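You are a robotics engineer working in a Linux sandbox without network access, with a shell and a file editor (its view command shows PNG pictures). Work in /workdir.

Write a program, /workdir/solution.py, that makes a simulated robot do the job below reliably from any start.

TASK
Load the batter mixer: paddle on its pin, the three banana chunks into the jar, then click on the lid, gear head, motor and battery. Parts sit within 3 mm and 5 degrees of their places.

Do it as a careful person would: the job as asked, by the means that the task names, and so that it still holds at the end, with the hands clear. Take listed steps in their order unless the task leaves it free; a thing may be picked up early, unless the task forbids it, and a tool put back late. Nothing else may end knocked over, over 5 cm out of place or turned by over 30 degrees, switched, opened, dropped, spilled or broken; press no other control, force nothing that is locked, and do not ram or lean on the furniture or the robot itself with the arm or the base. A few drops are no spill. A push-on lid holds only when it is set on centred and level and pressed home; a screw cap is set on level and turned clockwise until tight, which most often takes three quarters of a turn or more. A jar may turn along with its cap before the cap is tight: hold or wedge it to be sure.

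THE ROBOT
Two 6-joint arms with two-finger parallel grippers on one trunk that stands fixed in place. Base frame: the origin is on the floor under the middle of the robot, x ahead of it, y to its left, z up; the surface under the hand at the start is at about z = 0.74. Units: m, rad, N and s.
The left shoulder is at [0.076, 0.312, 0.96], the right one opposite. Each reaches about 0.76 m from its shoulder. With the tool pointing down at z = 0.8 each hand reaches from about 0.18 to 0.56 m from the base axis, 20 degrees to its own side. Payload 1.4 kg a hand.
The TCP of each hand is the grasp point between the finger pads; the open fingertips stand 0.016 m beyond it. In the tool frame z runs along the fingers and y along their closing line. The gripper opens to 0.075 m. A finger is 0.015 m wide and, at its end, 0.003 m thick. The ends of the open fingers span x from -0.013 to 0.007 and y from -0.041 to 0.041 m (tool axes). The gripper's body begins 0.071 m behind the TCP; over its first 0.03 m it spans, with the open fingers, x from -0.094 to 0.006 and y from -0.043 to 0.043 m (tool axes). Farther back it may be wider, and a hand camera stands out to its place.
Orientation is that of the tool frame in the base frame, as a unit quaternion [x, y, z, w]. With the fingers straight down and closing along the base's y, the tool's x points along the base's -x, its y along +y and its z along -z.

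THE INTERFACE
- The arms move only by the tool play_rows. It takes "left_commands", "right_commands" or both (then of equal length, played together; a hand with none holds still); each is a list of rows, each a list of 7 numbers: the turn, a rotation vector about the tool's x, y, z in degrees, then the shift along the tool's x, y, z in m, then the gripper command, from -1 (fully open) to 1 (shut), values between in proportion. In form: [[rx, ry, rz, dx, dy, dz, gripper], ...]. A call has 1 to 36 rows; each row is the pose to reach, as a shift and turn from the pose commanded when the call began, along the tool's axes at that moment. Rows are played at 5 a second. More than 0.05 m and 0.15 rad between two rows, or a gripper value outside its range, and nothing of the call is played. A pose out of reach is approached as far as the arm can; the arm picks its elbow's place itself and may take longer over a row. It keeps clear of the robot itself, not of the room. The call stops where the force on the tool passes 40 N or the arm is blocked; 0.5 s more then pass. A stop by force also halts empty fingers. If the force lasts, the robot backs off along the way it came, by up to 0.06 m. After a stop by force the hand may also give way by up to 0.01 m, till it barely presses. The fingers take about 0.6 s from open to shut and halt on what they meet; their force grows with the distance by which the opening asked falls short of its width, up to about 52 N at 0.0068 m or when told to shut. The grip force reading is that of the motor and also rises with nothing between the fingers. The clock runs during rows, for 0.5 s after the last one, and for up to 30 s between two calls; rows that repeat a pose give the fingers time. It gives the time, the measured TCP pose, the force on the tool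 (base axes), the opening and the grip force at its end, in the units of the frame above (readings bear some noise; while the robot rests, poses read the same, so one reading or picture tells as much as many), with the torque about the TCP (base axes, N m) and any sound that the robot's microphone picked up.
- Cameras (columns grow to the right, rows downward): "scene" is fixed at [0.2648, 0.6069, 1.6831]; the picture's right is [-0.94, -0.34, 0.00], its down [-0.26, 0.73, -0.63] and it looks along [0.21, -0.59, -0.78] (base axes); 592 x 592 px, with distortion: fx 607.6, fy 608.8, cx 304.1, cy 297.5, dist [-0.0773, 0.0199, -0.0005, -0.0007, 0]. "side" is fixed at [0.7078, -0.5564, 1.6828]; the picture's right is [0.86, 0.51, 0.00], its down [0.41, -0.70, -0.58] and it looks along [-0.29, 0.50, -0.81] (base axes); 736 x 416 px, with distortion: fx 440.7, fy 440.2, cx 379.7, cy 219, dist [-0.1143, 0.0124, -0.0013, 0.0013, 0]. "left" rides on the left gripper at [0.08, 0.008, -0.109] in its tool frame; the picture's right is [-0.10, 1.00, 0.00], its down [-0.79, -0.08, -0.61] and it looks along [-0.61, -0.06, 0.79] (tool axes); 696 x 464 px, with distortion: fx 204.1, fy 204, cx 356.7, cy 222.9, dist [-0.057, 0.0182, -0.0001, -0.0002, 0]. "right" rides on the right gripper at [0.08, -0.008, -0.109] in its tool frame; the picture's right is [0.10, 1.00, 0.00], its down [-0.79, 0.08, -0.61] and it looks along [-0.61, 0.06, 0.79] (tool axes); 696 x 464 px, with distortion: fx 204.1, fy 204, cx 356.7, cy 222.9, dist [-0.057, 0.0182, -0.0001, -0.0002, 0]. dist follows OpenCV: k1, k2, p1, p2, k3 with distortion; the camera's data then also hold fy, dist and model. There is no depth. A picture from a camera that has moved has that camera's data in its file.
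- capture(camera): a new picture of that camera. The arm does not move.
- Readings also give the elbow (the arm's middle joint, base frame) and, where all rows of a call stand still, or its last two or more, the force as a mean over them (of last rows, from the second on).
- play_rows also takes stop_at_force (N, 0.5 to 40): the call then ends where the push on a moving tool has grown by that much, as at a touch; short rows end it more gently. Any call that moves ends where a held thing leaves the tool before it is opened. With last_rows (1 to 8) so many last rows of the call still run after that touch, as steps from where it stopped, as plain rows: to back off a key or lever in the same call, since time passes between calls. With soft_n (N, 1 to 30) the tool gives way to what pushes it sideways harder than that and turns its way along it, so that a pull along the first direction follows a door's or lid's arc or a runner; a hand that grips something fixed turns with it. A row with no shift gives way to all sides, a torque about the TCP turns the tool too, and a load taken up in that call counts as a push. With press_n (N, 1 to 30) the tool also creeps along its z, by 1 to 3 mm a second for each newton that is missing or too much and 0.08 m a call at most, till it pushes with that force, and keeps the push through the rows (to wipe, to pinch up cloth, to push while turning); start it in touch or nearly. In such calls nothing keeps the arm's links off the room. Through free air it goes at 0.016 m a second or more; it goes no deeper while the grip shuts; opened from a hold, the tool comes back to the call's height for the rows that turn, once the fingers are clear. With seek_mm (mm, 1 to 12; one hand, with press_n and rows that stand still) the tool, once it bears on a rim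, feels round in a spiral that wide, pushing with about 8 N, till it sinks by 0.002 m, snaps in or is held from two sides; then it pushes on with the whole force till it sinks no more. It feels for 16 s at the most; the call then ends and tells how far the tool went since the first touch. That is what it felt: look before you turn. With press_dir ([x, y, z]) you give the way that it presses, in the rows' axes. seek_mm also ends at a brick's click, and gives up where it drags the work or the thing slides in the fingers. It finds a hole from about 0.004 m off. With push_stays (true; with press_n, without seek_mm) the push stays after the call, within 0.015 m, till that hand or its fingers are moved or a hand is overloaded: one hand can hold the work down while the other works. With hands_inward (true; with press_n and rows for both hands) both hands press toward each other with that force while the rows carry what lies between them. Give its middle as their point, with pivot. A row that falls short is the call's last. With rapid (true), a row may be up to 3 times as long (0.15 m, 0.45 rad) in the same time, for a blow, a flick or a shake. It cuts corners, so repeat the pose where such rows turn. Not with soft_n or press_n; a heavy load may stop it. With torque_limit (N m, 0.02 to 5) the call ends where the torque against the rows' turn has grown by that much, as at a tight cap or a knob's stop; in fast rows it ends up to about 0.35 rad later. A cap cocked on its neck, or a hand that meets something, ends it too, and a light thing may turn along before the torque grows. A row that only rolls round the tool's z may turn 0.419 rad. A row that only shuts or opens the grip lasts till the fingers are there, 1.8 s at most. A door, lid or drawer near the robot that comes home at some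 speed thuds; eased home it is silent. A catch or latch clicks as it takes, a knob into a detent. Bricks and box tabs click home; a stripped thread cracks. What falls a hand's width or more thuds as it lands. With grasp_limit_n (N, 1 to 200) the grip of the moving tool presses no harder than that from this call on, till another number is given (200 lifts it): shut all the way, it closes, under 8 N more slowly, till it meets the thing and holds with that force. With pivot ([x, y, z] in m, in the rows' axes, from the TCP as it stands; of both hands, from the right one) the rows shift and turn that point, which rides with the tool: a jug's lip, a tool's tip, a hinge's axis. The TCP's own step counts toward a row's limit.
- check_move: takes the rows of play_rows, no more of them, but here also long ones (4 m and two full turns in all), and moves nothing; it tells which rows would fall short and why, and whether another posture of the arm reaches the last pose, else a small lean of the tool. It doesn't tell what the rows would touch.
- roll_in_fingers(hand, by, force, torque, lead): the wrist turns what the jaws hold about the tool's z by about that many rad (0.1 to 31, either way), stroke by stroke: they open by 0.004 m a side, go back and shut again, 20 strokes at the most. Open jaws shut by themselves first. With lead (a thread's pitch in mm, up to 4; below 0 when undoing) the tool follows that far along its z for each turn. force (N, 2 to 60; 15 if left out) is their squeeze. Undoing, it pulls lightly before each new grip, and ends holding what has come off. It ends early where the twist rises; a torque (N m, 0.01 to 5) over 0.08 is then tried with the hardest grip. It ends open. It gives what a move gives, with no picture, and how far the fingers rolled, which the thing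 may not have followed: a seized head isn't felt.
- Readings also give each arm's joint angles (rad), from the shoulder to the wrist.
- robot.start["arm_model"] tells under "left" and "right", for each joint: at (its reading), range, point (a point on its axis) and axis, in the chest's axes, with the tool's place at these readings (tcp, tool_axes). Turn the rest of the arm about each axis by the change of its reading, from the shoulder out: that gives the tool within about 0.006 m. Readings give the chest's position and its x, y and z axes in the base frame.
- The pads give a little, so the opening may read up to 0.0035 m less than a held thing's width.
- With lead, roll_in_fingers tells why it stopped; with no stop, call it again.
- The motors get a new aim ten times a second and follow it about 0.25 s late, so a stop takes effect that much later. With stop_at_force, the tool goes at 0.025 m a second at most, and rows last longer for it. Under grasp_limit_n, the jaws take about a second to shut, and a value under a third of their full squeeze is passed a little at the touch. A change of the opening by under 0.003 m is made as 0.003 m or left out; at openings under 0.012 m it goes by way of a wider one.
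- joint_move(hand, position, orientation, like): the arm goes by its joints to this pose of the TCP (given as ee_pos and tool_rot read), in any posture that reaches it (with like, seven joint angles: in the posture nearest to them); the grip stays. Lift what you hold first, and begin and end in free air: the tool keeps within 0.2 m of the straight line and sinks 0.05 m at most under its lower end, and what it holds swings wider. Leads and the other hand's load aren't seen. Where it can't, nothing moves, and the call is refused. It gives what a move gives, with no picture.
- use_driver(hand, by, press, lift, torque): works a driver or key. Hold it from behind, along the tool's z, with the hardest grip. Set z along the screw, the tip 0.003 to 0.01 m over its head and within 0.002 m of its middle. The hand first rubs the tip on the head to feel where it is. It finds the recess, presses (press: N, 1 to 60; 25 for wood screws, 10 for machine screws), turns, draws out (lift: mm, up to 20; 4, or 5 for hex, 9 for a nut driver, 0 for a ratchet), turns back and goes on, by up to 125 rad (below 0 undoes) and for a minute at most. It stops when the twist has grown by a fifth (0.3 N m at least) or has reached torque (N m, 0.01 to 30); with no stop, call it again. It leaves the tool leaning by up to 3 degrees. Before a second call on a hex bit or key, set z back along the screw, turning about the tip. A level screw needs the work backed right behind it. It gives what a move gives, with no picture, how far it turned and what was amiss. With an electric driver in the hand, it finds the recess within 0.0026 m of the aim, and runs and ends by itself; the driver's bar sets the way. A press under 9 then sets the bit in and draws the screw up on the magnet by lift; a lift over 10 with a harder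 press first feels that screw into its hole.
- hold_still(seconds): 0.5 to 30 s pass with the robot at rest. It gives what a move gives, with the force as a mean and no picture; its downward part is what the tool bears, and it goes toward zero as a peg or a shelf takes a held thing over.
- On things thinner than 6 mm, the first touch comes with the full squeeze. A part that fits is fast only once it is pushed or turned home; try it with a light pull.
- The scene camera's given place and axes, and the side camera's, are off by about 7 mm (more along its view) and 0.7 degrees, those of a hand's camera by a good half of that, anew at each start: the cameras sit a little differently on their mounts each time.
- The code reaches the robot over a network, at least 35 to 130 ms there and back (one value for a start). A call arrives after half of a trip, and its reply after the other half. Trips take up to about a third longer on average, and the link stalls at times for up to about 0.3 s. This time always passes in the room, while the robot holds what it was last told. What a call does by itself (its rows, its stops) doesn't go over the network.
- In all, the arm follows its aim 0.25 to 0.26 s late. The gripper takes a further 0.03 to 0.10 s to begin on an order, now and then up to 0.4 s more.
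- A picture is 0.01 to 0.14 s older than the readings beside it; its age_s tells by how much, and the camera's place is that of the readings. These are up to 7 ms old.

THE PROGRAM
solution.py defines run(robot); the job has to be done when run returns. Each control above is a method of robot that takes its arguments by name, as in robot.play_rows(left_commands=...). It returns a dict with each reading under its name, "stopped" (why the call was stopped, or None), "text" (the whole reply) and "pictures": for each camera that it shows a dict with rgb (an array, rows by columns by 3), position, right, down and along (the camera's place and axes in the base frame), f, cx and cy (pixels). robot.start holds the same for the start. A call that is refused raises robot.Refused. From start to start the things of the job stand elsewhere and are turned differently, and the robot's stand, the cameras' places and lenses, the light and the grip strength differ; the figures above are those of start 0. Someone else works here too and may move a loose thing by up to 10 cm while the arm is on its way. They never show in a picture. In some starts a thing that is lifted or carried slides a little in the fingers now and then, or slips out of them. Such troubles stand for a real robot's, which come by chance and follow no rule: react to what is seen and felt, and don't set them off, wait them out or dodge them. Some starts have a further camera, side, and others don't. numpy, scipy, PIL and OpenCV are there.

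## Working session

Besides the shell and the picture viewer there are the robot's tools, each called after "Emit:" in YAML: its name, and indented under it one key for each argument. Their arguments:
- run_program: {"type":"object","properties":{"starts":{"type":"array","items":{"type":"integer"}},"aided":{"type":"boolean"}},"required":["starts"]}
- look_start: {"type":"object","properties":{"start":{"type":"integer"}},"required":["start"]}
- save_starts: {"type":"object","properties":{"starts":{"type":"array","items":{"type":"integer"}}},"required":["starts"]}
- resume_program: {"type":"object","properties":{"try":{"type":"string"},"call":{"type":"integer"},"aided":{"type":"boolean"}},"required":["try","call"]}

Start 0 reads:
time: 0.0
left_ee_pos: [0.249, 0.4758, 1.0216]
left_tool_rot: [-0.005, 1.0, 0.006, -0.002]
left_force: [0.0, -0.1, -0.4]
left_moment: [0.0, 0.03, 0.02]
left_grip_width: 0.0751
left_grip_force: 0.1
left_joint angles: [-0.641, 0.084, 0.0, 1.573, 1.48, 1.581, -0.632]
left_elbow: [0.094, 0.3249, 1.2232]
right_ee_pos: [0.3132, -0.1112, 0.9901]
right_tool_rot: [-0.004, 1.0, 0.007, -0.001]
right_force: [-0.3, -0.2, -0.5]
right_moment: [-0.01, 0.0, 0.03]
right_grip_width: 0.0751
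right_grip_force: 0.0
right_joint angles: [0.56, 0.305, 0.0, 1.433, 1.398, 1.557, 0.552]
right_elbow: [0.1438, -0.2471, 1.212]
chest position: [0.0001, -0.0, 0.9599]
chest axes: [[1.0, 0.0, 0.0], [0.0, 1.0, 0.0], [0.0, 0.0, 1.0]]
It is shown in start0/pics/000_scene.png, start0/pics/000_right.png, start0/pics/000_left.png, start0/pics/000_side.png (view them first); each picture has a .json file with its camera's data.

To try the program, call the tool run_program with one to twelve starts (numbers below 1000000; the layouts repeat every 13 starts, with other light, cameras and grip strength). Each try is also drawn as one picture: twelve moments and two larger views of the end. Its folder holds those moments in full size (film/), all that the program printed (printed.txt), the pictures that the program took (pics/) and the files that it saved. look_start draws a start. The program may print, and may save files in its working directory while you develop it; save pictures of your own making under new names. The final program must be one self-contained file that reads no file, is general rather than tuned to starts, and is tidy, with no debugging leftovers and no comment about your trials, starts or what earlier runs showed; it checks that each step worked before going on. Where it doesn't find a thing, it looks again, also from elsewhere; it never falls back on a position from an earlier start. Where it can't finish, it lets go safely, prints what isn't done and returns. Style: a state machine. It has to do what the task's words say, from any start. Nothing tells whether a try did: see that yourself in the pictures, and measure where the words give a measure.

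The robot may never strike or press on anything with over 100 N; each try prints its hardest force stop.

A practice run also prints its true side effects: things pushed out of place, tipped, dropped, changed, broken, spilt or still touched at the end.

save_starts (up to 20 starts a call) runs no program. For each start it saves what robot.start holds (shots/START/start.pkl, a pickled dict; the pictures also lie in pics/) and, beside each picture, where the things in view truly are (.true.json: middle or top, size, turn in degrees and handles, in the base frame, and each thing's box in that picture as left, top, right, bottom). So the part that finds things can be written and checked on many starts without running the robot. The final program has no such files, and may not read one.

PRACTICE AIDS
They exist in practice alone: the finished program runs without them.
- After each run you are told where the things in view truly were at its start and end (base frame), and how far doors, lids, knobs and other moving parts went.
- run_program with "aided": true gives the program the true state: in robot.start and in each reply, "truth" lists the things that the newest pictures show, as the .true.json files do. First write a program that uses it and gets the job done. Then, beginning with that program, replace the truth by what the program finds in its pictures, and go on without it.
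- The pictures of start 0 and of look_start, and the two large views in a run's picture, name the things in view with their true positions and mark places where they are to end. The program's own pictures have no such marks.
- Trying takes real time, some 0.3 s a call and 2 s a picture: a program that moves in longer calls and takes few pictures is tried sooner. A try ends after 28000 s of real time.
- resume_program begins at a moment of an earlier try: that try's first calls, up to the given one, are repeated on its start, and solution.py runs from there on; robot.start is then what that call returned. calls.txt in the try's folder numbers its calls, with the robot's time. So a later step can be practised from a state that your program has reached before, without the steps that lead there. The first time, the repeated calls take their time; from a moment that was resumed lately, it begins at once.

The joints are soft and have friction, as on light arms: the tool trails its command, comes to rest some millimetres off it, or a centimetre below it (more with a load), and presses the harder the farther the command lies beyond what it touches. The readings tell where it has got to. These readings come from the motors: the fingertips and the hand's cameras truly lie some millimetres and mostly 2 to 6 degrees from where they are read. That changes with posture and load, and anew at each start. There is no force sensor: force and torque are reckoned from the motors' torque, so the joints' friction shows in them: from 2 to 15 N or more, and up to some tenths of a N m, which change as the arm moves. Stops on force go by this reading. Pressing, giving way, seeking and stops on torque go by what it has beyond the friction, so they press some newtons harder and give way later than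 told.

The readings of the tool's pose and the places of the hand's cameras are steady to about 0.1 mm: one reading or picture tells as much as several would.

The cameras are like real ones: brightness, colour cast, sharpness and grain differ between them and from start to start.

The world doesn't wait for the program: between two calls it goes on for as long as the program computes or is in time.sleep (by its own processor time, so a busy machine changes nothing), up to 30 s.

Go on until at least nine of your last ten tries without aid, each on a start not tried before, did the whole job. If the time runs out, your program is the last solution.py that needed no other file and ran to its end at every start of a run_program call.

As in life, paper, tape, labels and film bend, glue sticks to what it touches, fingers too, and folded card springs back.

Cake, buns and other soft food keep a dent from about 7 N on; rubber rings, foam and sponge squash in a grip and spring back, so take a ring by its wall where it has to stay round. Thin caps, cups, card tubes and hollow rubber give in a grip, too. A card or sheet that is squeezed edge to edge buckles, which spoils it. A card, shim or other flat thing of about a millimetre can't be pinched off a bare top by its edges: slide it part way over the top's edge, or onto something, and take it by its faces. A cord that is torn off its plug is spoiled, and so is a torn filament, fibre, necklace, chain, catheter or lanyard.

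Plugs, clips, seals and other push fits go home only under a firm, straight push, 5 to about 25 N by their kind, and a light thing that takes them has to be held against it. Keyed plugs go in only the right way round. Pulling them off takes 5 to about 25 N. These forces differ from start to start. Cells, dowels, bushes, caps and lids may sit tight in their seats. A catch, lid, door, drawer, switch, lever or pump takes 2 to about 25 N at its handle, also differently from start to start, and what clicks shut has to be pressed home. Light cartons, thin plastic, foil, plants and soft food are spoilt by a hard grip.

```bash
cd /workdir; ls -laR . | head -50; cat start0/pics/*.json; nproc; free -g; python3 -c "import numpy, scipy, cv2, PIL, sys; print(sys.version, numpy.__version__, scipy.__version__, cv2.__version__)"
```

```text
.:
total 16
drwxr-xr-x  4 agent agent 4096 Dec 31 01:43 .
drwxr-xr-x 22 root  root  4096 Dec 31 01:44 ..
drwxr-xr-x  2 agent agent 4096 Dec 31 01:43 pics
drwxr-xr-x  3 agent agent 4096 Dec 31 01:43 start0

./pics:
total 8
drwxr-xr-x 2 agent agent 4096 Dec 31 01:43 .
drwxr-xr-x 4 agent agent 4096 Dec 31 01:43 ..

./start0:
total 12
drwxr-xr-x 3 agent agent 4096 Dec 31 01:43 .
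drwxr-xr-x 4 agent agent 4096 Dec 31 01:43 ..
drwxr-xr-x 2 agent agent 4096 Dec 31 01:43 pics

./start0/pics:
total 1720
drwxr-xr-x 2 agent agent   4096 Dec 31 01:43 .
drwxr-xr-x 3 agent agent   4096 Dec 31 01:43 ..
-rw-r--r-- 1 agent agent    276 Jan  1  1970 000_left.json
-rw-r--r-- 1 agent agent 461925 Jan  1  1970 000_left.png
-rw-r--r-- 1 agent agent    278 Jan  1  1970 000_right.json
-rw-r--r-- 1 agent agent 370002 Jan  1  1970 000_right.png
-rw-r--r-- 1 agent agent    277 Jan  1  1970 000_scene.json
-rw-r--r-- 1 agent agent 476734 Jan  1  1970 000_scene.png
-rw-r--r-- 1 agent agent    275 Jan  1  1970 000_side.json
-rw-r--r-- 1 agent agent 418240 Jan  1  1970 000_side.png
{"position": [0.1686, 0.4806, 1.1321], "right": [0.0877, 0.9961, 0.0132], "down": [0.789, -0.0776, 0.6095], "along": [0.6081, -0.043, -0.7926], "f": 204.1, "cx": 356.7, "cy": 222.9, "fy": 204.0, "dist": [-0.057, 0.0182, -0.0001, -0.0002, 0], "model": "radial", "age_s": 0.038}{"position": [0.2328, -0.1201, 1.0993], "right": [-0.1063, 0.9942, 0.0162], "down": [0.7866, 0.0741, 0.6131], "along": [0.6082, 0.0779, -0.7899], "f": 204.1, "cx": 356.7, "cy": 222.9, "fy": 204.0, "dist": [-0.057, 0.0182, -0.0001, -0.0002, 0], "model": "radial", "age_s": 0.015}{"position": [0.2648, 0.6069, 1.6831], "right": [-0.942, -0.3357, 0.0], "down": [-0.2619, 0.735, -0.6254], "along": [0.2099, -0.5892, -0.7803], "f": 607.6, "cx": 304.1, "cy": 297.5, "fy": 608.8, "dist": [-0.0773, 0.0199, -0.0005, -0.0007, 0], "model": "radial", "age_s": 0.036}{"position": [0.7078, -0.5564, 1.6828], "right": [0.861, 0.5086, 0.0], "down": [0.4145, -0.7016, -0.5796], "along": [-0.2948, 0.499, -0.8149], "f": 440.7, "cx": 379.7, "cy": 219.0, "fy": 440.2, "dist": [-0.1143, 0.0124, -0.0013, 0.0013, 0], "model": "radial", "age_s": 0.042}2
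               total        used        free      shared  buff/cache   available
Mem:               3           0           3           0           0           3
Swap:              0           0           0
3.13.15 (main, Aug  5 2026, 12:25:43) [GCC 15.3.0] 2.3.5 1.16.1 4.12.0
```

View /workdir/start0/pics/000_scene.png

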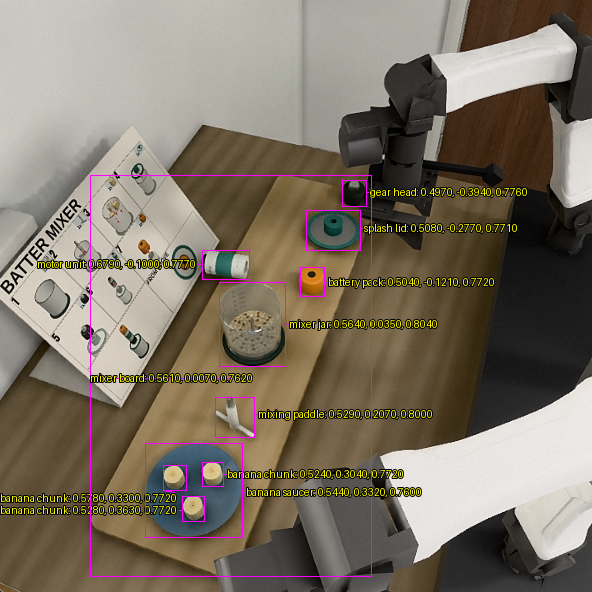

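View /workdir/start0/pics/000_right.png

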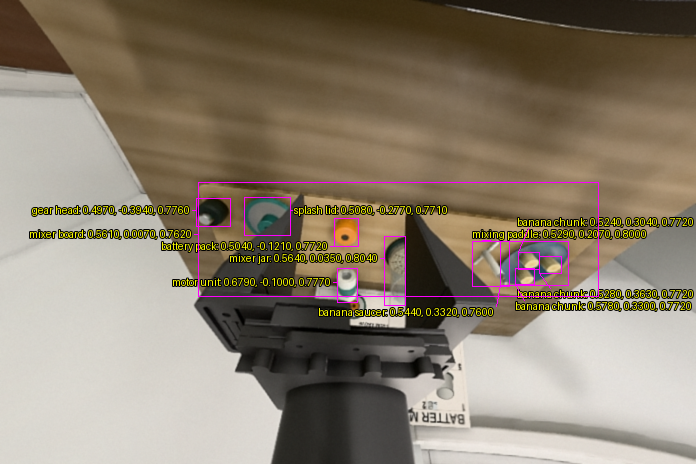

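View /workdir/start0/pics/000_left.png

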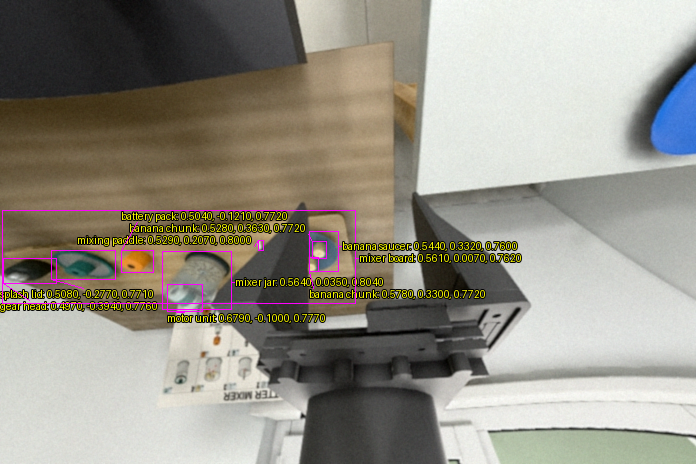

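View /workdir/start0/pics/000_side.png

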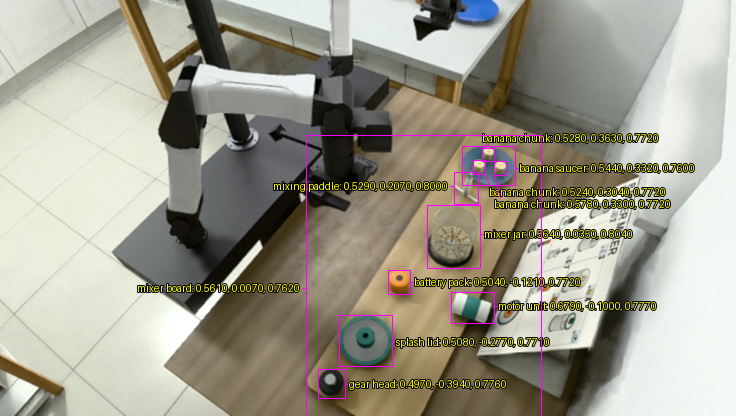

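Emit:
save_starts:
  starts: [0,1,2,3,4,5,6,7,8,9,10,11,12]

```text
shots/0: start.pkl, pics/000_scene.true.json, pics/000_right.true.json, pics/000_left.true.json, pics/000_side.true.json
shots/1: start.pkl, pics/000_scene.true.json, pics/000_right.true.json, pics/000_left.true.json, pics/000_side.true.json
shots/2: start.pkl, pics/000_scene.true.json, pics/000_right.true.json, pics/000_left.true.json, pics/000_side.true.json
shots/3: start.pkl, pics/000_scene.true.json, pics/000_right.true.json, pics/000_left.true.json, pics/000_side.true.json
shots/4: start.pkl, pics/000_scene.true.json, pics/000_right.true.json, pics/000_left.true.json, pics/000_side.true.json
shots/5: start.pkl, pics/000_scene.true.json, pics/000_right.true.json, pics/000_left.true.json, pics/000_side.true.json
shots/6: start.pkl, pics/000_scene.true.json, pics/000_right.true.json, pics/000_left.true.json, pics/000_side.true.json
shots/7: start.pkl, pics/000_scene.true.json, pics/000_right.true.json, pics/000_left.true.json, pics/000_side.true.json
shots/8: start.pkl, pics/000_scene.true.json, pics/000_right.true.json, pics/000_left.true.json, pics/000_side.true.json
shots/9: start.pkl, pics/000_scene.true.json, pics/000_right.true.json, pics/000_left.true.json, pics/000_side.true.json
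shots/10: start.pkl, pics/000_scene.true.json, pics/000_right.true.json, pics/000_left.true.json, pics/000_side.true.json
shots/11: start.pkl, pics/000_scene.true.json, pics/000_right.true.json, pics/000_left.true.json, pics/000_side.true.json
shots/12: start.pkl, pics/000_scene.true.json, pics/000_right.true.json, pics/000_left.true.json, pics/000_side.true.json
```

```bash
cd /workdir; ls shots/0 shots/0/pics; cat shots/0/pics/000_scene.true.json; echo; python3 -c "
import pickle
s=pickle.load(open('shots/0/start.pkl','rb'))
for k,v in s.items():
    if k=='pictures':
        for c,p in v.items(): print(c,{a:(b.shape if a=='rgb' else b) for a,b in p.items()})
    else: print(k,':',v)
"
```

```text
shots/0:
pics
start.pkl

shots/0/pics:
000_left.json
000_left.png
000_left.true.json
000_right.json
000_right.png
000_right.true.json
000_scene.json
000_scene.png
000_scene.true.json
000_side.json
000_side.png
000_side.true.json
{"time_s": 0.0, "things": [{"name": "mixer jar", "centre": [0.564, 0.035, 0.804], "size": [0.116, 0.116, 0.1], "yaw": 48.0, "tilt": 0, "foot_top_z": [0.754, 0.854], "box": [219, 282, 285, 366]}, {"name": "mixing paddle", "centre": [0.529, 0.207, 0.8], "size": [0.08, 0.016, 0.092], "yaw": -15.0, "tilt": 0, "foot_top_z": [0.754, 0.846], "box": [215, 397, 254, 437]}, {"name": "banana chunk", "centre": [0.528, 0.363, 0.772], "size": [0.029, 0.028, 0.027], "yaw": -90.0, "tilt": 0, "foot_top_z": [0.759, 0.786], "box": [182, 496, 204, 521]}, {"name": "banana chunk", "centre": [0.524, 0.304, 0.772], "size": [0.029, 0.028, 0.027], "yaw": -40.0, "tilt": 0, "foot_top_z": [0.759, 0.786], "box": [202, 462, 223, 486]}, {"name": "banana chunk", "centre": [0.578, 0.33, 0.772], "size": [0.029, 0.028, 0.027], "yaw": 10.0, "tilt": 0, "foot_top_z": [0.759, 0.786], "box":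 [163, 465, 186, 490]}, {"name": "splash lid", "centre": [0.508, -0.277, 0.771], "size": [0.114, 0.114, 0.034], "yaw": -90.0, "tilt": 0, "foot_top_z": [0.754, 0.788], "box": [306, 210, 360, 250]}, {"name": "gear head", "centre": [0.497, -0.394, 0.776], "size": [0.052, 0.052, 0.044], "yaw": -120.0, "tilt": 0, "foot_top_z": [0.754, 0.798], "box": [342, 180, 366, 206]}, {"name": "motor unit", "centre": [0.679, -0.1, 0.777], "size": [0.047, 0.047, 0.088], "yaw": 9.0, "tilt": 90, "foot_top_z": [0.754, 0.801], "box": [202, 250, 249, 279]}, {"name": "battery pack", "centre": [0.504, -0.121, 0.772], "size": [0.047, 0.047, 0.036], "yaw": -42.0, "tilt": 0, "foot_top_z": [0.754, 0.79], "box": [300, 267, 324, 296]}, {"name": "mixer board", "centre": [0.561, 0.007, 0.762], "size": [0.86, 0.24, 0.044], "yaw": -90.0, "tilt": 0, "foot_top_z": [0.74, 0.784], "box": [90, 175, 371, 576]}, {"name": "banana saucer", "centre": [0.544, 0.332, 0.76], "size": [0.15, 0.15, 0.012], "yaw": -90.0, "tilt": 0, "foot_top_z": [0.754, 0.766], "box": [145, 443, 242, 537]}]}
stopped : None
text : time: 0.0
left_ee_pos: [0.249, 0.4758, 1.0216]
left_tool_rot: [-0.005, 1.0, 0.006, -0.002]
left_force: [0.0, -0.1, -0.4]
left_moment: [0.0, 0.03, 0.02]
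left_grip_width: 0.0751
left_grip_force: 0.1
left_joint angles: [-0.641, 0.084, 0.0, 1.573, 1.48, 1.581, -0.632]
left_elbow: [0.094, 0.3249, 1.2232]
right_ee_pos: [0.3132, -0.1112, 0.9901]
right_tool_rot: [-0.004, 1.0, 0.007, -0.001]
right_force: [-0.3, -0.2, -0.5]
right_moment: [-0.01, 0.0, 0.03]
right_grip_width: 0.0751
right_grip_force: 0.0
right_joint angles: [0.56, 0.305, 0.0, 1.433, 1.398, 1.557, 0.552]
right_elbow: [0.1438, -0.2471, 1.212]
chest position: [0.0001, -0.0, 0.9599]
chest axes: [[1.0, 0.0, 0.0], [0.0, 1.0, 0.0], [0.0, 0.0, 1.0]]
time : 0.0
left_ee_pos : [0.249, 0.4758, 1.0216]
left_tool_rot : [-0.005, 1.0, 0.006, -0.002]
left_force : [0.0, -0.1, -0.4]
left_moment : [0.0, 0.03, 0.02]
left_grip_width : 0.0751
left_grip_force : 0.1
left_joint angles : [-0.641, 0.084, 0.0, 1.573, 1.48, 1.581, -0.632]
left_elbow : [0.094, 0.3249, 1.2232]
right_ee_pos : [0.3132, -0.1112, 0.9901]
right_tool_rot : [-0.004, 1.0, 0.007, -0.001]
right_force : [-0.3, -0.2, -0.5]
right_moment : [-0.01, 0.0, 0.03]
right_grip_width : 0.0751
right_grip_force : 0.0
right_joint angles : [0.56, 0.305, 0.0, 1.433, 1.398, 1.557, 0.552]
right_elbow : [0.1438, -0.2471, 1.212]
chest position : [0.0001, -0.0, 0.9599]
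chest axes : [[1.0, 0.0, 0.0], [0.0, 1.0, 0.0], [0.0, 0.0, 1.0]]
scene {'position': array([0.2648, 0.6069, 1.6831]), 'right': array([-0.942 , -0.3357,  0.    ]), 'down': array([-0.2619,  0.735 , -0.6254]), 'along': array([ 0.2099, -0.5892, -0.7803]), 'f': 607.6, 'cx': 304.1, 'cy': 297.5, 'fy': 608.8, 'dist': array([-0.0773,  0.0199, -0.0005, -0.0007,  0.    ]), 'model': 'radial', 'age_s': 0.036, 'rgb': (592, 592, 3)}
right {'position': array([ 0.2328, -0.1201,  1.0993]), 'right': array([-0.1063,  0.9942,  0.0162]), 'down': array([0.7866, 0.0741, 0.6131]), 'along': array([ 0.6082,  0.0779, -0.7899]), 'f': 204.1, 'cx': 356.7, 'cy': 222.9, 'fy': 204.0, 'dist': array([-0.057 ,  0.0182, -0.0001, -0.0002,  0.    ]), 'model': 'radial', 'age_s': 0.015, 'rgb': (464, 696, 3)}
left {'position': array([0.1686, 0.4806, 1.1321]), 'right': array([0.0877, 0.9961, 0.0132]), 'down': array([ 0.789 , -0.0776,  0.6095]), 'along': array([ 0.6081, -0.043 , -0.7926]), 'f': 204.1, 'cx': 356.7, 'cy': 222.9, 'fy': 204.0, 'dist': array([-0.057 ,  0.0182, -0.0001, -0.0002,  0.    ]), 'model': 'radial', 'age_s': 0.038, 'rgb': (464, 696, 3)}
side {'position': array([ 0.7078, -0.5564,  1.6828]), 'right': array([0.861 , 0.5086, 0.    ]), 'down': array([ 0.4145, -0.7016, -0.5796]), 'along': array([-0.2948,  0.499 , -0.8149]), 'f': 440.7, 'cx': 379.7, 'cy': 219.0, 'fy': 440.2, 'dist': array([-0.1143,  0.0124, -0.0013,  0.0013,  0.    ]), 'model': 'radial', 'age_s': 0.042, 'rgb': (416, 736, 3)}
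arm_model : {'left': {'at': [-0.64106, 0.08378, 0.0, 1.57307, 1.48039, 1.58197, -0.63129], 'range': [[-2.58309, 3.01942], [-1.53589, 2.05949], [0.0, 0.0], [0.03491, 3.05433], [-1.53589, 1.53589], [0.03491, 3.10669], [-2.05949, 2.05949]], 'point': [[0.06, 0.3, -0.0409], [0.076, 0.3119, 0.0], [0.076, 0.3119, 0.0], [0.0937, 0.3251, 0.2631], [0.2935, 0.4742, 0.3018], [0.3254, 0.4981, 0.228], [0.2936, 0.4748, 0.1925]], 'axis': [[0.0, 0.0, -1.0], [-0.5981, 0.8014, 0.0], [0.0, 0.0, 0.0], [-0.5981, 0.8014, 0.0], [-0.5981, 0.8014, 0.0], [0.8014, 0.5981, 0.0044], [0.0031, -0.0116, 0.9999]], 'slides': [False, False, False, False, False, False, False], 'tcp': [0.2492, 0.4759, 0.0616], 'tool_axes': [[-0.9999, -0.0098, 0.003], [-0.0098, 0.9999, 0.0116], [-0.0031, 0.0116, -0.9999]]}, 'right': {'at': [0.5606, 0.30491, 0.0, 1.43309, 1.39749, 1.55753, 0.55205], 'range': [[-2.58309, 3.01942], [-1.53589, 2.05949], [0.0, 0.0], [0.03491, 3.05433], [-1.53589, 1.53589], [0.03491, 3.10669], [-2.05949, 2.05949]], 'point': [[0.06, -0.3, -0.0409], [0.0769, -0.2893, 0.0], [0.0769, -0.2893, 0.0], [0.1441, -0.2472, 0.2518], [0.3571, -0.1135, 0.2702], [0.391, -0.0922, 0.1964], [0.3575, -0.1127, 0.1609]], 'axis': [[0.0, 0.0, 1.0], [-0.5316, 0.847, 0.0], [0.0, 0.0, 0.0], [-0.5316, 0.847, 0.0], [-0.5316, 0.847, 0.0], [-0.847, -0.5316, -0.006], [-0.0019, 0.0144, -0.9999]], 'slides': [False, False, False, False, False, False, False], 'tcp': [0.3132, -0.1112, 0.03], 'tool_axes': [[-1.0, -0.0086, 0.0018], [-0.0086, 0.9999, 0.0144], [-0.0019, 0.0144, -0.9999]]}}
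```

```bash
cd /workdir; python3 -c "
import pickle,json,numpy as np
from PIL import Image
for i in range(13):
    s=pickle.load(open(f'shots/{i}/start.pkl','rb'))
    print('==',i,s['left_ee_pos'],s['right_ee_pos'],s['chest position'],[(c,p['rgb'].shape,np.round(p['position'],2).tolist(),p['f']) for c,p in s['pictures'].items()])
    t=json.load(open(f'shots/{i}/pics/000_scene.true.json'))
    for th in t['things']: print('   ',th['name'],th['centre'],th['size'],th['yaw'],th['tilt'],th['foot_top_z'])
ims=[Image.fromarray(pickle.load(open(f'shots/{i}/start.pkl','rb'))['pictures']['scene']['rgb']) for i in range(13)]
for k in range(2):
  W=Image.new('RGB',(592*3,592*2))
  for j in range(6):
    W.paste(ims[1+k*6+j],((j%3)*592,(j//3)*592))
  W.save(f'/tmp/m{k}.png')
"
```

```text
== 0 [0.249, 0.4758, 1.0216] [0.3132, -0.1112, 0.9901] [0.0001, -0.0, 0.9599] [('scene', (592, 592, 3), [0.26, 0.61, 1.68], 607.6), ('right', (464, 696, 3), [0.23, -0.12, 1.1], 204.1), ('left', (464, 696, 3), [0.17, 0.48, 1.13], 204.1), ('side', (416, 736, 3), [0.71, -0.56, 1.68], 440.7)]
    mixer jar [0.564, 0.035, 0.804] [0.116, 0.116, 0.1] 48.0 0 [0.754, 0.854]
    mixing paddle [0.529, 0.207, 0.8] [0.08, 0.016, 0.092] -15.0 0 [0.754, 0.846]
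    banana chunk [0.528, 0.363, 0.772] [0.029, 0.028, 0.027] -90.0 0 [0.759, 0.786]
    banana chunk [0.524, 0.304, 0.772] [0.029, 0.028, 0.027] -40.0 0 [0.759, 0.786]
    banana chunk [0.578, 0.33, 0.772] [0.029, 0.028, 0.027] 10.0 0 [0.759, 0.786]
    splash lid [0.508, -0.277, 0.771] [0.114, 0.114, 0.034] -90.0 0 [0.754, 0.788]
    gear head [0.497, -0.394, 0.776] [0.052, 0.052, 0.044] -120.0 0 [0.754, 0.798]
    motor unit [0.679, -0.1, 0.777] [0.047, 0.047, 0.088] 9.0 90 [0.754, 0.801]
    battery pack [0.504, -0.121, 0.772] [0.047, 0.047, 0.036] -42.0 0 [0.754, 0.79]
    mixer board [0.561, 0.007, 0.762] [0.86, 0.24, 0.044] -90.0 0 [0.74, 0.784]
    banana saucer [0.544, 0.332, 0.76] [0.15, 0.15, 0.012] -90.0 0 [0.754, 0.766]
== 1 [0.2679, 0.4509, 1.0187] [0.2565, -0.4705, 0.9879] [0.0001, -0.0, 0.9599] [('scene', (592, 592, 3), [0.86, 0.65, 1.49], 657.9), ('right', (464, 696, 3), [0.18, -0.48, 1.1], 204.1), ('left', (464, 696, 3), [0.19, 0.46, 1.13], 204.1), ('side', (416, 736, 3), [-0.04, -0.82, 1.83], 539.2)]
    mixer jar [0.54, 0.006, 0.804] [0.116, 0.116, 0.1] 0.0 0 [0.754, 0.854]
    mixing paddle [0.492, 0.187, 0.8] [0.08, 0.016, 0.092] -16.0 0 [0.754, 0.846]
    banana chunk [0.494, 0.343, 0.772] [0.029, 0.028, 0.027] -91.0 0 [0.759, 0.786]
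    banana chunk [0.488, 0.285, 0.772] [0.029, 0.028, 0.027] -41.0 0 [0.759, 0.786]
    banana chunk [0.543, 0.309, 0.772] [0.029, 0.028, 0.027] 9.0 0 [0.759, 0.786]
    splash lid [0.46, -0.296, 0.771] [0.114, 0.114, 0.034] -91.0 0 [0.754, 0.788]
    gear head [0.49, -0.434, 0.776] [0.052, 0.052, 0.044] 25.0 0 [0.754, 0.798]
    motor unit [0.592, -0.184, 0.777] [0.047, 0.047, 0.088] 142.0 90 [0.754, 0.801]
    battery pack [0.591, -0.367, 0.772] [0.047, 0.047, 0.036] 159.0 0 [0.754, 0.79]
    banana saucer [0.509, 0.312, 0.76] [0.15, 0.15, 0.012] -91.0 0 [0.754, 0.766]
== 2 [0.2742, 0.4415, 0.9862] [0.249, -0.4805, 0.9877] [-0.0, -0.0002, 0.9599] [('scene', (592, 592, 3), [0.65, 0.74, 1.46], 585.6), ('right', (464, 696, 3), [0.17, -0.49, 1.1], 204.1), ('left', (464, 696, 3), [0.2, 0.45, 1.1], 204.1), ('side', (416, 736, 3), [0.05, -0.5, 1.66], 539.2)]
    mixer jar [0.567, -0.097, 0.804] [0.116, 0.116, 0.1] 83.0 0 [0.754, 0.854]
    mixing paddle [0.494, 0.166, 0.8] [0.08, 0.016, 0.092] -14.0 0 [0.754, 0.846]
    banana chunk [0.491, 0.322, 0.772] [0.029, 0.028, 0.027] -89.0 0 [0.759, 0.786]
    banana chunk [0.487, 0.263, 0.772] [0.029, 0.028, 0.027] -39.0 0 [0.759, 0.786]
    banana chunk [0.541, 0.289, 0.772] [0.029, 0.028, 0.027] 11.0 0 [0.759, 0.786]
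    splash lid [0.591, -0.313, 0.771] [0.114, 0.114, 0.034] -175.0 0 [0.754, 0.788]
    gear head [0.448, -0.267, 0.776] [0.052, 0.052, 0.044] 14.0 0 [0.754, 0.798]
    motor unit [0.574, 0.101, 0.777] [0.047, 0.047, 0.088] 130.0 90 [0.754, 0.801]
    battery pack [0.57, -0.439, 0.772] [0.047, 0.047, 0.036] -109.0 0 [0.754, 0.79]
    banana saucer [0.507, 0.292, 0.76] [0.15, 0.15, 0.012] -89.0 0 [0.754, 0.766]
== 3 [0.2295, 0.5016, 0.9871] [0.2881, -0.4178, 0.9888] [0.0001, -0.0, 0.96] [('scene', (592, 592, 3), [0.08, 0.94, 1.82], 738.0), ('right', (464, 696, 3), [0.21, -0.43, 1.1], 204.1), ('left', (464, 696, 3), [0.15, 0.51, 1.1], 204.1), ('side', (416, 736, 3), [0.74, -0.64, 1.54], 425.0)]
    mixer jar [0.505, 0.12, 0.804] [0.116, 0.116, 0.1] -42.0 0 [0.754, 0.854]
    mixing paddle [0.486, 0.298, 0.8] [0.08, 0.016, 0.092] -14.0 0 [0.754, 0.846]
    banana chunk [0.484, 0.454, 0.772] [0.029, 0.028, 0.027] -89.0 0 [0.759, 0.786]
    banana chunk [0.48, 0.395, 0.772] [0.029, 0.028, 0.027] -39.0 0 [0.759, 0.786]
    banana chunk [0.533, 0.421, 0.772] [0.029, 0.028, 0.027] 11.0 0 [0.759, 0.786]
    splash lid [0.467, -0.186, 0.771] [0.114, 0.114, 0.034] -89.0 0 [0.754, 0.788]
    gear head [0.586, -0.147, 0.776] [0.052, 0.052, 0.044] 66.0 0 [0.754, 0.798]
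    motor unit [0.532, -0.067, 0.777] [0.047, 0.047, 0.088] -89.0 90 [0.754, 0.801]
    battery pack [0.581, -0.345, 0.767] [0.047, 0.047, 0.036] 107.0 28 [0.737, 0.796]
    banana saucer [0.499, 0.423, 0.76] [0.15, 0.15, 0.012] -89.0 0 [0.754, 0.766]
== 4 [0.3045, 0.1388, 0.9898] [0.3066, -0.1423, 0.9925] [0.0001, -0.0001, 0.9598] [('scene', (592, 592, 3), [0.8, 0.59, 1.48], 527.3), ('right', (464, 696, 3), [0.22, -0.15, 1.1], 204.1), ('left', (464, 696, 3), [0.22, 0.15, 1.1], 204.1), ('side', (416, 736, 3), [0.08, -0.62, 1.51], 471.9)]
    mixer jar [0.566, -0.007, 0.804] [0.116, 0.116, 0.1] -28.0 0 [0.754, 0.854]
    mixing paddle [0.487, 0.202, 0.8] [0.08, 0.016, 0.092] -15.0 0 [0.754, 0.846]
    banana chunk [0.487, 0.358, 0.772] [0.029, 0.028, 0.027] -90.0 0 [0.759, 0.786]
    banana chunk [0.482, 0.299, 0.772] [0.029, 0.028, 0.027] -40.0 0 [0.759, 0.786]
    banana chunk [0.536, 0.324, 0.772] [0.029, 0.028, 0.027] 10.0 0 [0.759, 0.786]
    splash lid [0.446, -0.173, 0.771] [0.114, 0.114, 0.034] -13.0 0 [0.754, 0.788]
    gear head [0.443, -0.394, 0.776] [0.052, 0.052, 0.044] -90.0 0 [0.754, 0.798]
    motor unit [0.623, -0.178, 0.777] [0.047, 0.047, 0.088] 139.0 90 [0.75, 0.804]
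    battery pack [0.61, -0.37, 0.772] [0.047, 0.047, 0.036] -1.0 0 [0.754, 0.79]
    mixer board [0.518, 0.002, 0.762] [0.86, 0.24, 0.044] -90.0 0 [0.74, 0.784]
    banana saucer [0.502, 0.327, 0.76] [0.15, 0.15, 0.012] -90.0 0 [0.754, 0.766]
== 5 [0.2637, 0.4536, 0.9824] [0.2582, -0.4687, 0.9879] [0.0, -0.0001, 0.9601] [('scene', (592, 592, 3), [0.59, 0.57, 1.65], 527.8), ('right', (464, 696, 3), [0.18, -0.47, 1.1], 204.1), ('left', (464, 696, 3), [0.18, 0.46, 1.09], 204.1), ('side', (416, 736, 3), [-0.24, -0.91, 2.22], 539.2)]
    mixer jar [0.52, 0.028, 0.804] [0.116, 0.116, 0.1] -35.0 0 [0.754, 0.854]
    mixing paddle [0.49, 0.2, 0.8] [0.08, 0.016, 0.092] -15.0 0 [0.754, 0.846]
    banana chunk [0.49, 0.356, 0.772] [0.029, 0.028, 0.027] -90.0 0 [0.759, 0.786]
    banana chunk [0.485, 0.297, 0.772] [0.029, 0.028, 0.027] -40.0 0 [0.759, 0.786]
    banana chunk [0.539, 0.322, 0.772] [0.029, 0.028, 0.027] 10.0 0 [0.759, 0.786]
    splash lid [0.531, -0.277, 0.771] [0.114, 0.114, 0.034] -79.0 0 [0.754, 0.788]
    gear head [0.444, -0.447, 0.771] [0.052, 0.052, 0.044] -136.0 25 [0.735, 0.806]
    motor unit [0.614, -0.125, 0.777] [0.047, 0.047, 0.088] 159.0 90 [0.754, 0.801]
    battery pack [0.568, -0.386, 0.772] [0.047, 0.047, 0.036] -177.0 0 [0.754, 0.79]
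    banana saucer [0.505, 0.325, 0.76] [0.15, 0.15, 0.012] -90.0 0 [0.754, 0.766]
== 6 [0.2512, 0.4745, 0.9854] [0.3047, -0.1327, 0.9899] [-0.0, 0.0001, 0.9598] [('scene', (592, 592, 3), [0.3, 0.73, 1.55], 605.2), ('right', (464, 696, 3), [0.22, -0.14, 1.1], 204.1), ('left', (464, 696, 3), [0.17, 0.48, 1.1], 204.1), ('side', (416, 736, 3), [0.74, -0.9, 1.77], 539.2)]
    mixer jar [0.528, 0.062, 0.804] [0.116, 0.116, 0.1] -162.0 0 [0.754, 0.854]
    mixing paddle [0.54, 0.25, 0.8] [0.08, 0.016, 0.092] -15.0 0 [0.754, 0.846]
    banana chunk [0.54, 0.406, 0.772] [0.029, 0.028, 0.027] -90.0 0 [0.759, 0.786]
    banana chunk [0.535, 0.347, 0.772] [0.029, 0.028, 0.027] -40.0 0 [0.759, 0.786]
    banana chunk [0.589, 0.372, 0.772] [0.029, 0.028, 0.027] 10.0 0 [0.759, 0.786]
    splash lid [0.571, -0.191, 0.771] [0.114, 0.114, 0.034] -69.0 0 [0.754, 0.788]
    gear head [0.495, -0.346, 0.776] [0.052, 0.052, 0.044] -90.0 0 [0.754, 0.798]
    motor unit [0.665, 0.045, 0.777] [0.047, 0.047, 0.088] 9.0 90 [0.754, 0.801]
    battery pack [0.571, -0.351, 0.772] [0.047, 0.047, 0.036] -1.0 0 [0.754, 0.79]
    banana saucer [0.555, 0.375, 0.76] [0.15, 0.15, 0.012] -90.0 0 [0.754, 0.766]
    mixer board [0.57, 0.05, 0.762] [0.86, 0.24, 0.044] -90.0 0 [0.74, 0.784]
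== 7 [0.2435, 0.4895, 0.9871] [0.28, -0.4359, 0.9879] [-0.0001, -0.0001, 0.9599] [('scene', (592, 592, 3), [0.16, -0.43, 1.73], 603.0), ('right', (464, 696, 3), [0.2, -0.44, 1.1], 204.1), ('left', (464, 696, 3), [0.17, 0.5, 1.1], 204.1), ('side', (416, 736, 3), [0.14, 0.49, 1.73], 458.3)]
    mixer jar [0.546, 0.055, 0.804] [0.116, 0.116, 0.1] 118.0 0 [0.754, 0.854]
    mixing paddle [0.48, 0.26, 0.8] [0.08, 0.016, 0.092] -12.0 0 [0.754, 0.846]
    banana chunk [0.473, 0.415, 0.772] [0.029, 0.028, 0.027] -87.0 0 [0.759, 0.786]
    banana chunk [0.471, 0.356, 0.772] [0.029, 0.028, 0.027] -37.0 0 [0.759, 0.786]
    banana chunk [0.524, 0.384, 0.772] [0.029, 0.028, 0.027] 13.0 0 [0.759, 0.786]
    splash lid [0.477, -0.225, 0.771] [0.114, 0.114, 0.034] -87.0 0 [0.754, 0.788]
    gear head [0.494, -0.353, 0.776] [0.052, 0.052, 0.044] -44.0 0 [0.754, 0.798]
    motor unit [0.589, -0.079, 0.777] [0.047, 0.047, 0.088] 133.0 90 [0.754, 0.801]
    battery pack [0.611, -0.174, 0.772] [0.047, 0.047, 0.036] -55.0 0 [0.754, 0.79]
    banana saucer [0.489, 0.385, 0.76] [0.15, 0.15, 0.012] -87.0 0 [0.754, 0.766]
== 8 [0.2945, 0.4115, 0.9864] [0.2223, -0.5033, 1.0131] [0.0001, -0.0001, 0.96] [('scene', (592, 592, 3), [-0.01, -0.91, 1.87], 732.5), ('right', (464, 696, 3), [0.14, -0.51, 1.12], 204.1), ('left', (464, 696, 3), [0.22, 0.42, 1.1], 204.1), ('side', (416, 736, 3), [0.88, 0.74, 1.87], 539.2)]
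    mixer jar [0.497, -0.138, 0.804] [0.116, 0.116, 0.1] 178.0 0 [0.754, 0.854]
    mixing paddle [0.49, 0.1, 0.8] [0.08, 0.016, 0.092] -15.0 0 [0.754, 0.846]
    banana chunk [0.49, 0.256, 0.772] [0.029, 0.028, 0.027] -90.0 0 [0.759, 0.786]
    banana chunk [0.485, 0.197, 0.772] [0.029, 0.028, 0.027] -40.0 0 [0.759, 0.786]
    banana chunk [0.539, 0.222, 0.772] [0.029, 0.028, 0.027] 10.0 0 [0.759, 0.786]
    splash lid [0.465, -0.384, 0.771] [0.114, 0.114, 0.034] -90.0 0 [0.754, 0.788]
    gear head [0.435, -0.548, 0.77] [0.052, 0.052, 0.044] -140.0 24 [0.735, 0.805]
    motor unit [0.621, -0.1, 0.777] [0.047, 0.047, 0.088] 78.0 90 [0.754, 0.801]
    battery pack [0.637, -0.389, 0.772] [0.047, 0.047, 0.036] -40.0 0 [0.754, 0.79]
    banana saucer [0.505, 0.225, 0.76] [0.15, 0.15, 0.012] -90.0 0 [0.754, 0.766]
== 9 [0.2579, 0.0948, 1.0216] [0.2506, -0.4785, 1.0294] [-0.0, -0.0001, 0.9599] [('scene', (592, 592, 3), [-0.07, 0.76, 2.27], 738.0), ('right', (464, 696, 3), [0.17, -0.48, 1.14], 204.1), ('left', (464, 696, 3), [0.18, 0.1, 1.13], 204.1), ('side', (416, 736, 3), [0.59, 0.51, 1.61], 426.4)]
    mixer jar [0.506, -0.036, 0.804] [0.116, 0.116, 0.1] -117.0 0 [0.754, 0.854]
    mixing paddle [0.485, 0.147, 0.8] [0.08, 0.016, 0.092] -16.0 0 [0.754, 0.846]
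    banana chunk [0.489, 0.303, 0.772] [0.029, 0.028, 0.027] -91.0 0 [0.759, 0.786]
    banana chunk [0.483, 0.245, 0.772] [0.029, 0.028, 0.027] -41.0 0 [0.759, 0.786]
    banana chunk [0.537, 0.268, 0.772] [0.029, 0.028, 0.027] 9.0 0 [0.759, 0.786]
    splash lid [0.448, -0.336, 0.771] [0.114, 0.114, 0.034] -91.0 0 [0.754, 0.788]
    gear head [0.607, -0.423, 0.776] [0.052, 0.052, 0.044] -174.0 0 [0.754, 0.798]
    motor unit [0.502, -0.162, 0.777] [0.047, 0.047, 0.088] -155.0 90 [0.754, 0.801]
    battery pack [0.565, -0.313, 0.772] [0.047, 0.047, 0.036] -133.0 0 [0.754, 0.79]
    banana saucer [0.503, 0.272, 0.76] [0.15, 0.15, 0.012] -91.0 0 [0.754, 0.766]
    mixer board [0.51, -0.053, 0.762] [0.86, 0.24, 0.044] -91.0 0 [0.74, 0.784]
== 10 [0.2653, 0.4625, 1.0173] [0.2564, -0.4586, 1.028] [0.0, -0.0002, 0.9599] [('scene', (592, 592, 3), [0.23, 0.5, 1.73], 616.0), ('right', (464, 696, 3), [0.18, -0.46, 1.14], 204.1), ('left', (464, 696, 3), [0.18, 0.47, 1.13], 204.1), ('side', (416, 736, 3), [-0.08, 1.12, 2.11], 539.2)]
    mixer jar [0.557, 0.056, 0.804] [0.116, 0.116, 0.1] 25.0 0 [0.754, 0.854]
    mixing paddle [0.532, 0.197, 0.8] [0.08, 0.016, 0.092] -17.0 0 [0.754, 0.846]
    banana chunk [0.537, 0.353, 0.772] [0.029, 0.028, 0.027] -92.0 0 [0.759, 0.786]
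    banana chunk [0.53, 0.294, 0.772] [0.029, 0.028, 0.027] -42.0 0 [0.759, 0.786]
    banana chunk [0.585, 0.317, 0.772] [0.029, 0.028, 0.027] 8.0 0 [0.759, 0.786]
    splash lid [0.507, -0.304, 0.771] [0.114, 0.114, 0.034] 26.0 0 [0.754, 0.788]
    gear head [0.65, -0.362, 0.776] [0.052, 0.052, 0.044] -29.0 0 [0.754, 0.798]
    motor unit [0.531, -0.16, 0.777] [0.047, 0.047, 0.088] -166.0 90 [0.754, 0.801]
    battery pack [0.527, -0.473, 0.763] [0.047, 0.047, 0.036] -54.0 92 [0.738, 0.788]
    banana saucer [0.551, 0.321, 0.76] [0.15, 0.15, 0.012] -92.0 0 [0.754, 0.766]
== 11 [0.2843, 0.4277, 0.9879] [0.2846, -0.1735, 0.9893] [0.0001, 0.0001, 0.9602] [('scene', (592, 592, 3), [-0.16, -0.62, 1.86], 661.3), ('right', (464, 696, 3), [0.2, -0.18, 1.1], 204.1), ('left', (464, 696, 3), [0.21, 0.43, 1.1], 204.1), ('side', (416, 736, 3), [0.72, -0.63, 1.54], 430.3)]
    mixer jar [0.582, -0.118, 0.804] [0.116, 0.116, 0.1] -120.0 0 [0.754, 0.854]
    mixing paddle [0.484, 0.118, 0.8] [0.08, 0.016, 0.092] -12.0 0 [0.754, 0.846]
    banana chunk [0.477, 0.274, 0.772] [0.029, 0.028, 0.027] -87.0 0 [0.759, 0.786]
    banana chunk [0.474, 0.215, 0.772] [0.029, 0.028, 0.027] -37.0 0 [0.759, 0.786]
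    banana chunk [0.527, 0.243, 0.772] [0.029, 0.028, 0.027] 13.0 0 [0.759, 0.786]
    splash lid [0.473, -0.284, 0.771] [0.114, 0.114, 0.034] 92.0 0 [0.754, 0.788]
    gear head [0.578, -0.389, 0.776] [0.052, 0.052, 0.044] -176.0 0 [0.754, 0.798]
    motor unit [0.574, -0.259, 0.777] [0.047, 0.047, 0.088] -141.0 90 [0.754, 0.801]
    battery pack [0.467, -0.404, 0.772] [0.047, 0.047, 0.036] 94.0 0 [0.754, 0.79]
    mixer board [0.522, -0.08, 0.762] [0.86, 0.24, 0.044] -87.0 0 [0.74, 0.784]
    banana saucer [0.493, 0.244, 0.76] [0.15, 0.15, 0.012] -87.0 0 [0.754, 0.766]
== 12 [0.2862, 0.1725, 0.9893] [0.2802, -0.4363, 0.9861] [-0.0, -0.0, 0.96] [('scene', (592, 592, 3), [0.17, 0.43, 1.69], 534.5), ('right', (464, 696, 3), [0.2, -0.44, 1.1], 204.1), ('left', (464, 696, 3), [0.21, 0.18, 1.1], 204.1), ('side', (416, 736, 3), [-0.07, 0.79, 2.3], 539.2)]
    mixer jar [0.54, 0.091, 0.804] [0.116, 0.116, 0.1] -46.0 0 [0.754, 0.854]
    mixing paddle [0.484, 0.254, 0.8] [0.08, 0.016, 0.092] -16.0 0 [0.754, 0.846]
    banana chunk [0.486, 0.41, 0.772] [0.029, 0.028, 0.027] -91.0 0 [0.759, 0.786]
    banana chunk [0.48, 0.351, 0.772] [0.029, 0.028, 0.027] -41.0 0 [0.759, 0.786]
    banana chunk [0.534, 0.376, 0.772] [0.029, 0.028, 0.027] 9.0 0 [0.759, 0.786]
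    splash lid [0.431, -0.26, 0.771] [0.114, 0.114, 0.034] -171.0 0 [0.754, 0.788]
    gear head [0.567, -0.223, 0.776] [0.052, 0.052, 0.044] -138.0 0 [0.754, 0.798]
    motor unit [0.597, -0.125, 0.777] [0.047, 0.047, 0.088] -47.0 90 [0.754, 0.801]
    battery pack [0.539, -0.365, 0.772] [0.047, 0.047, 0.036] -174.0 0 [0.754, 0.79]
    mixer board [0.511, 0.054, 0.762] [0.86, 0.24, 0.044] -91.0 0 [0.74, 0.784]
    banana saucer [0.5, 0.379, 0.76] [0.15, 0.15, 0.012] -91.0 0 [0.754, 0.766]
```

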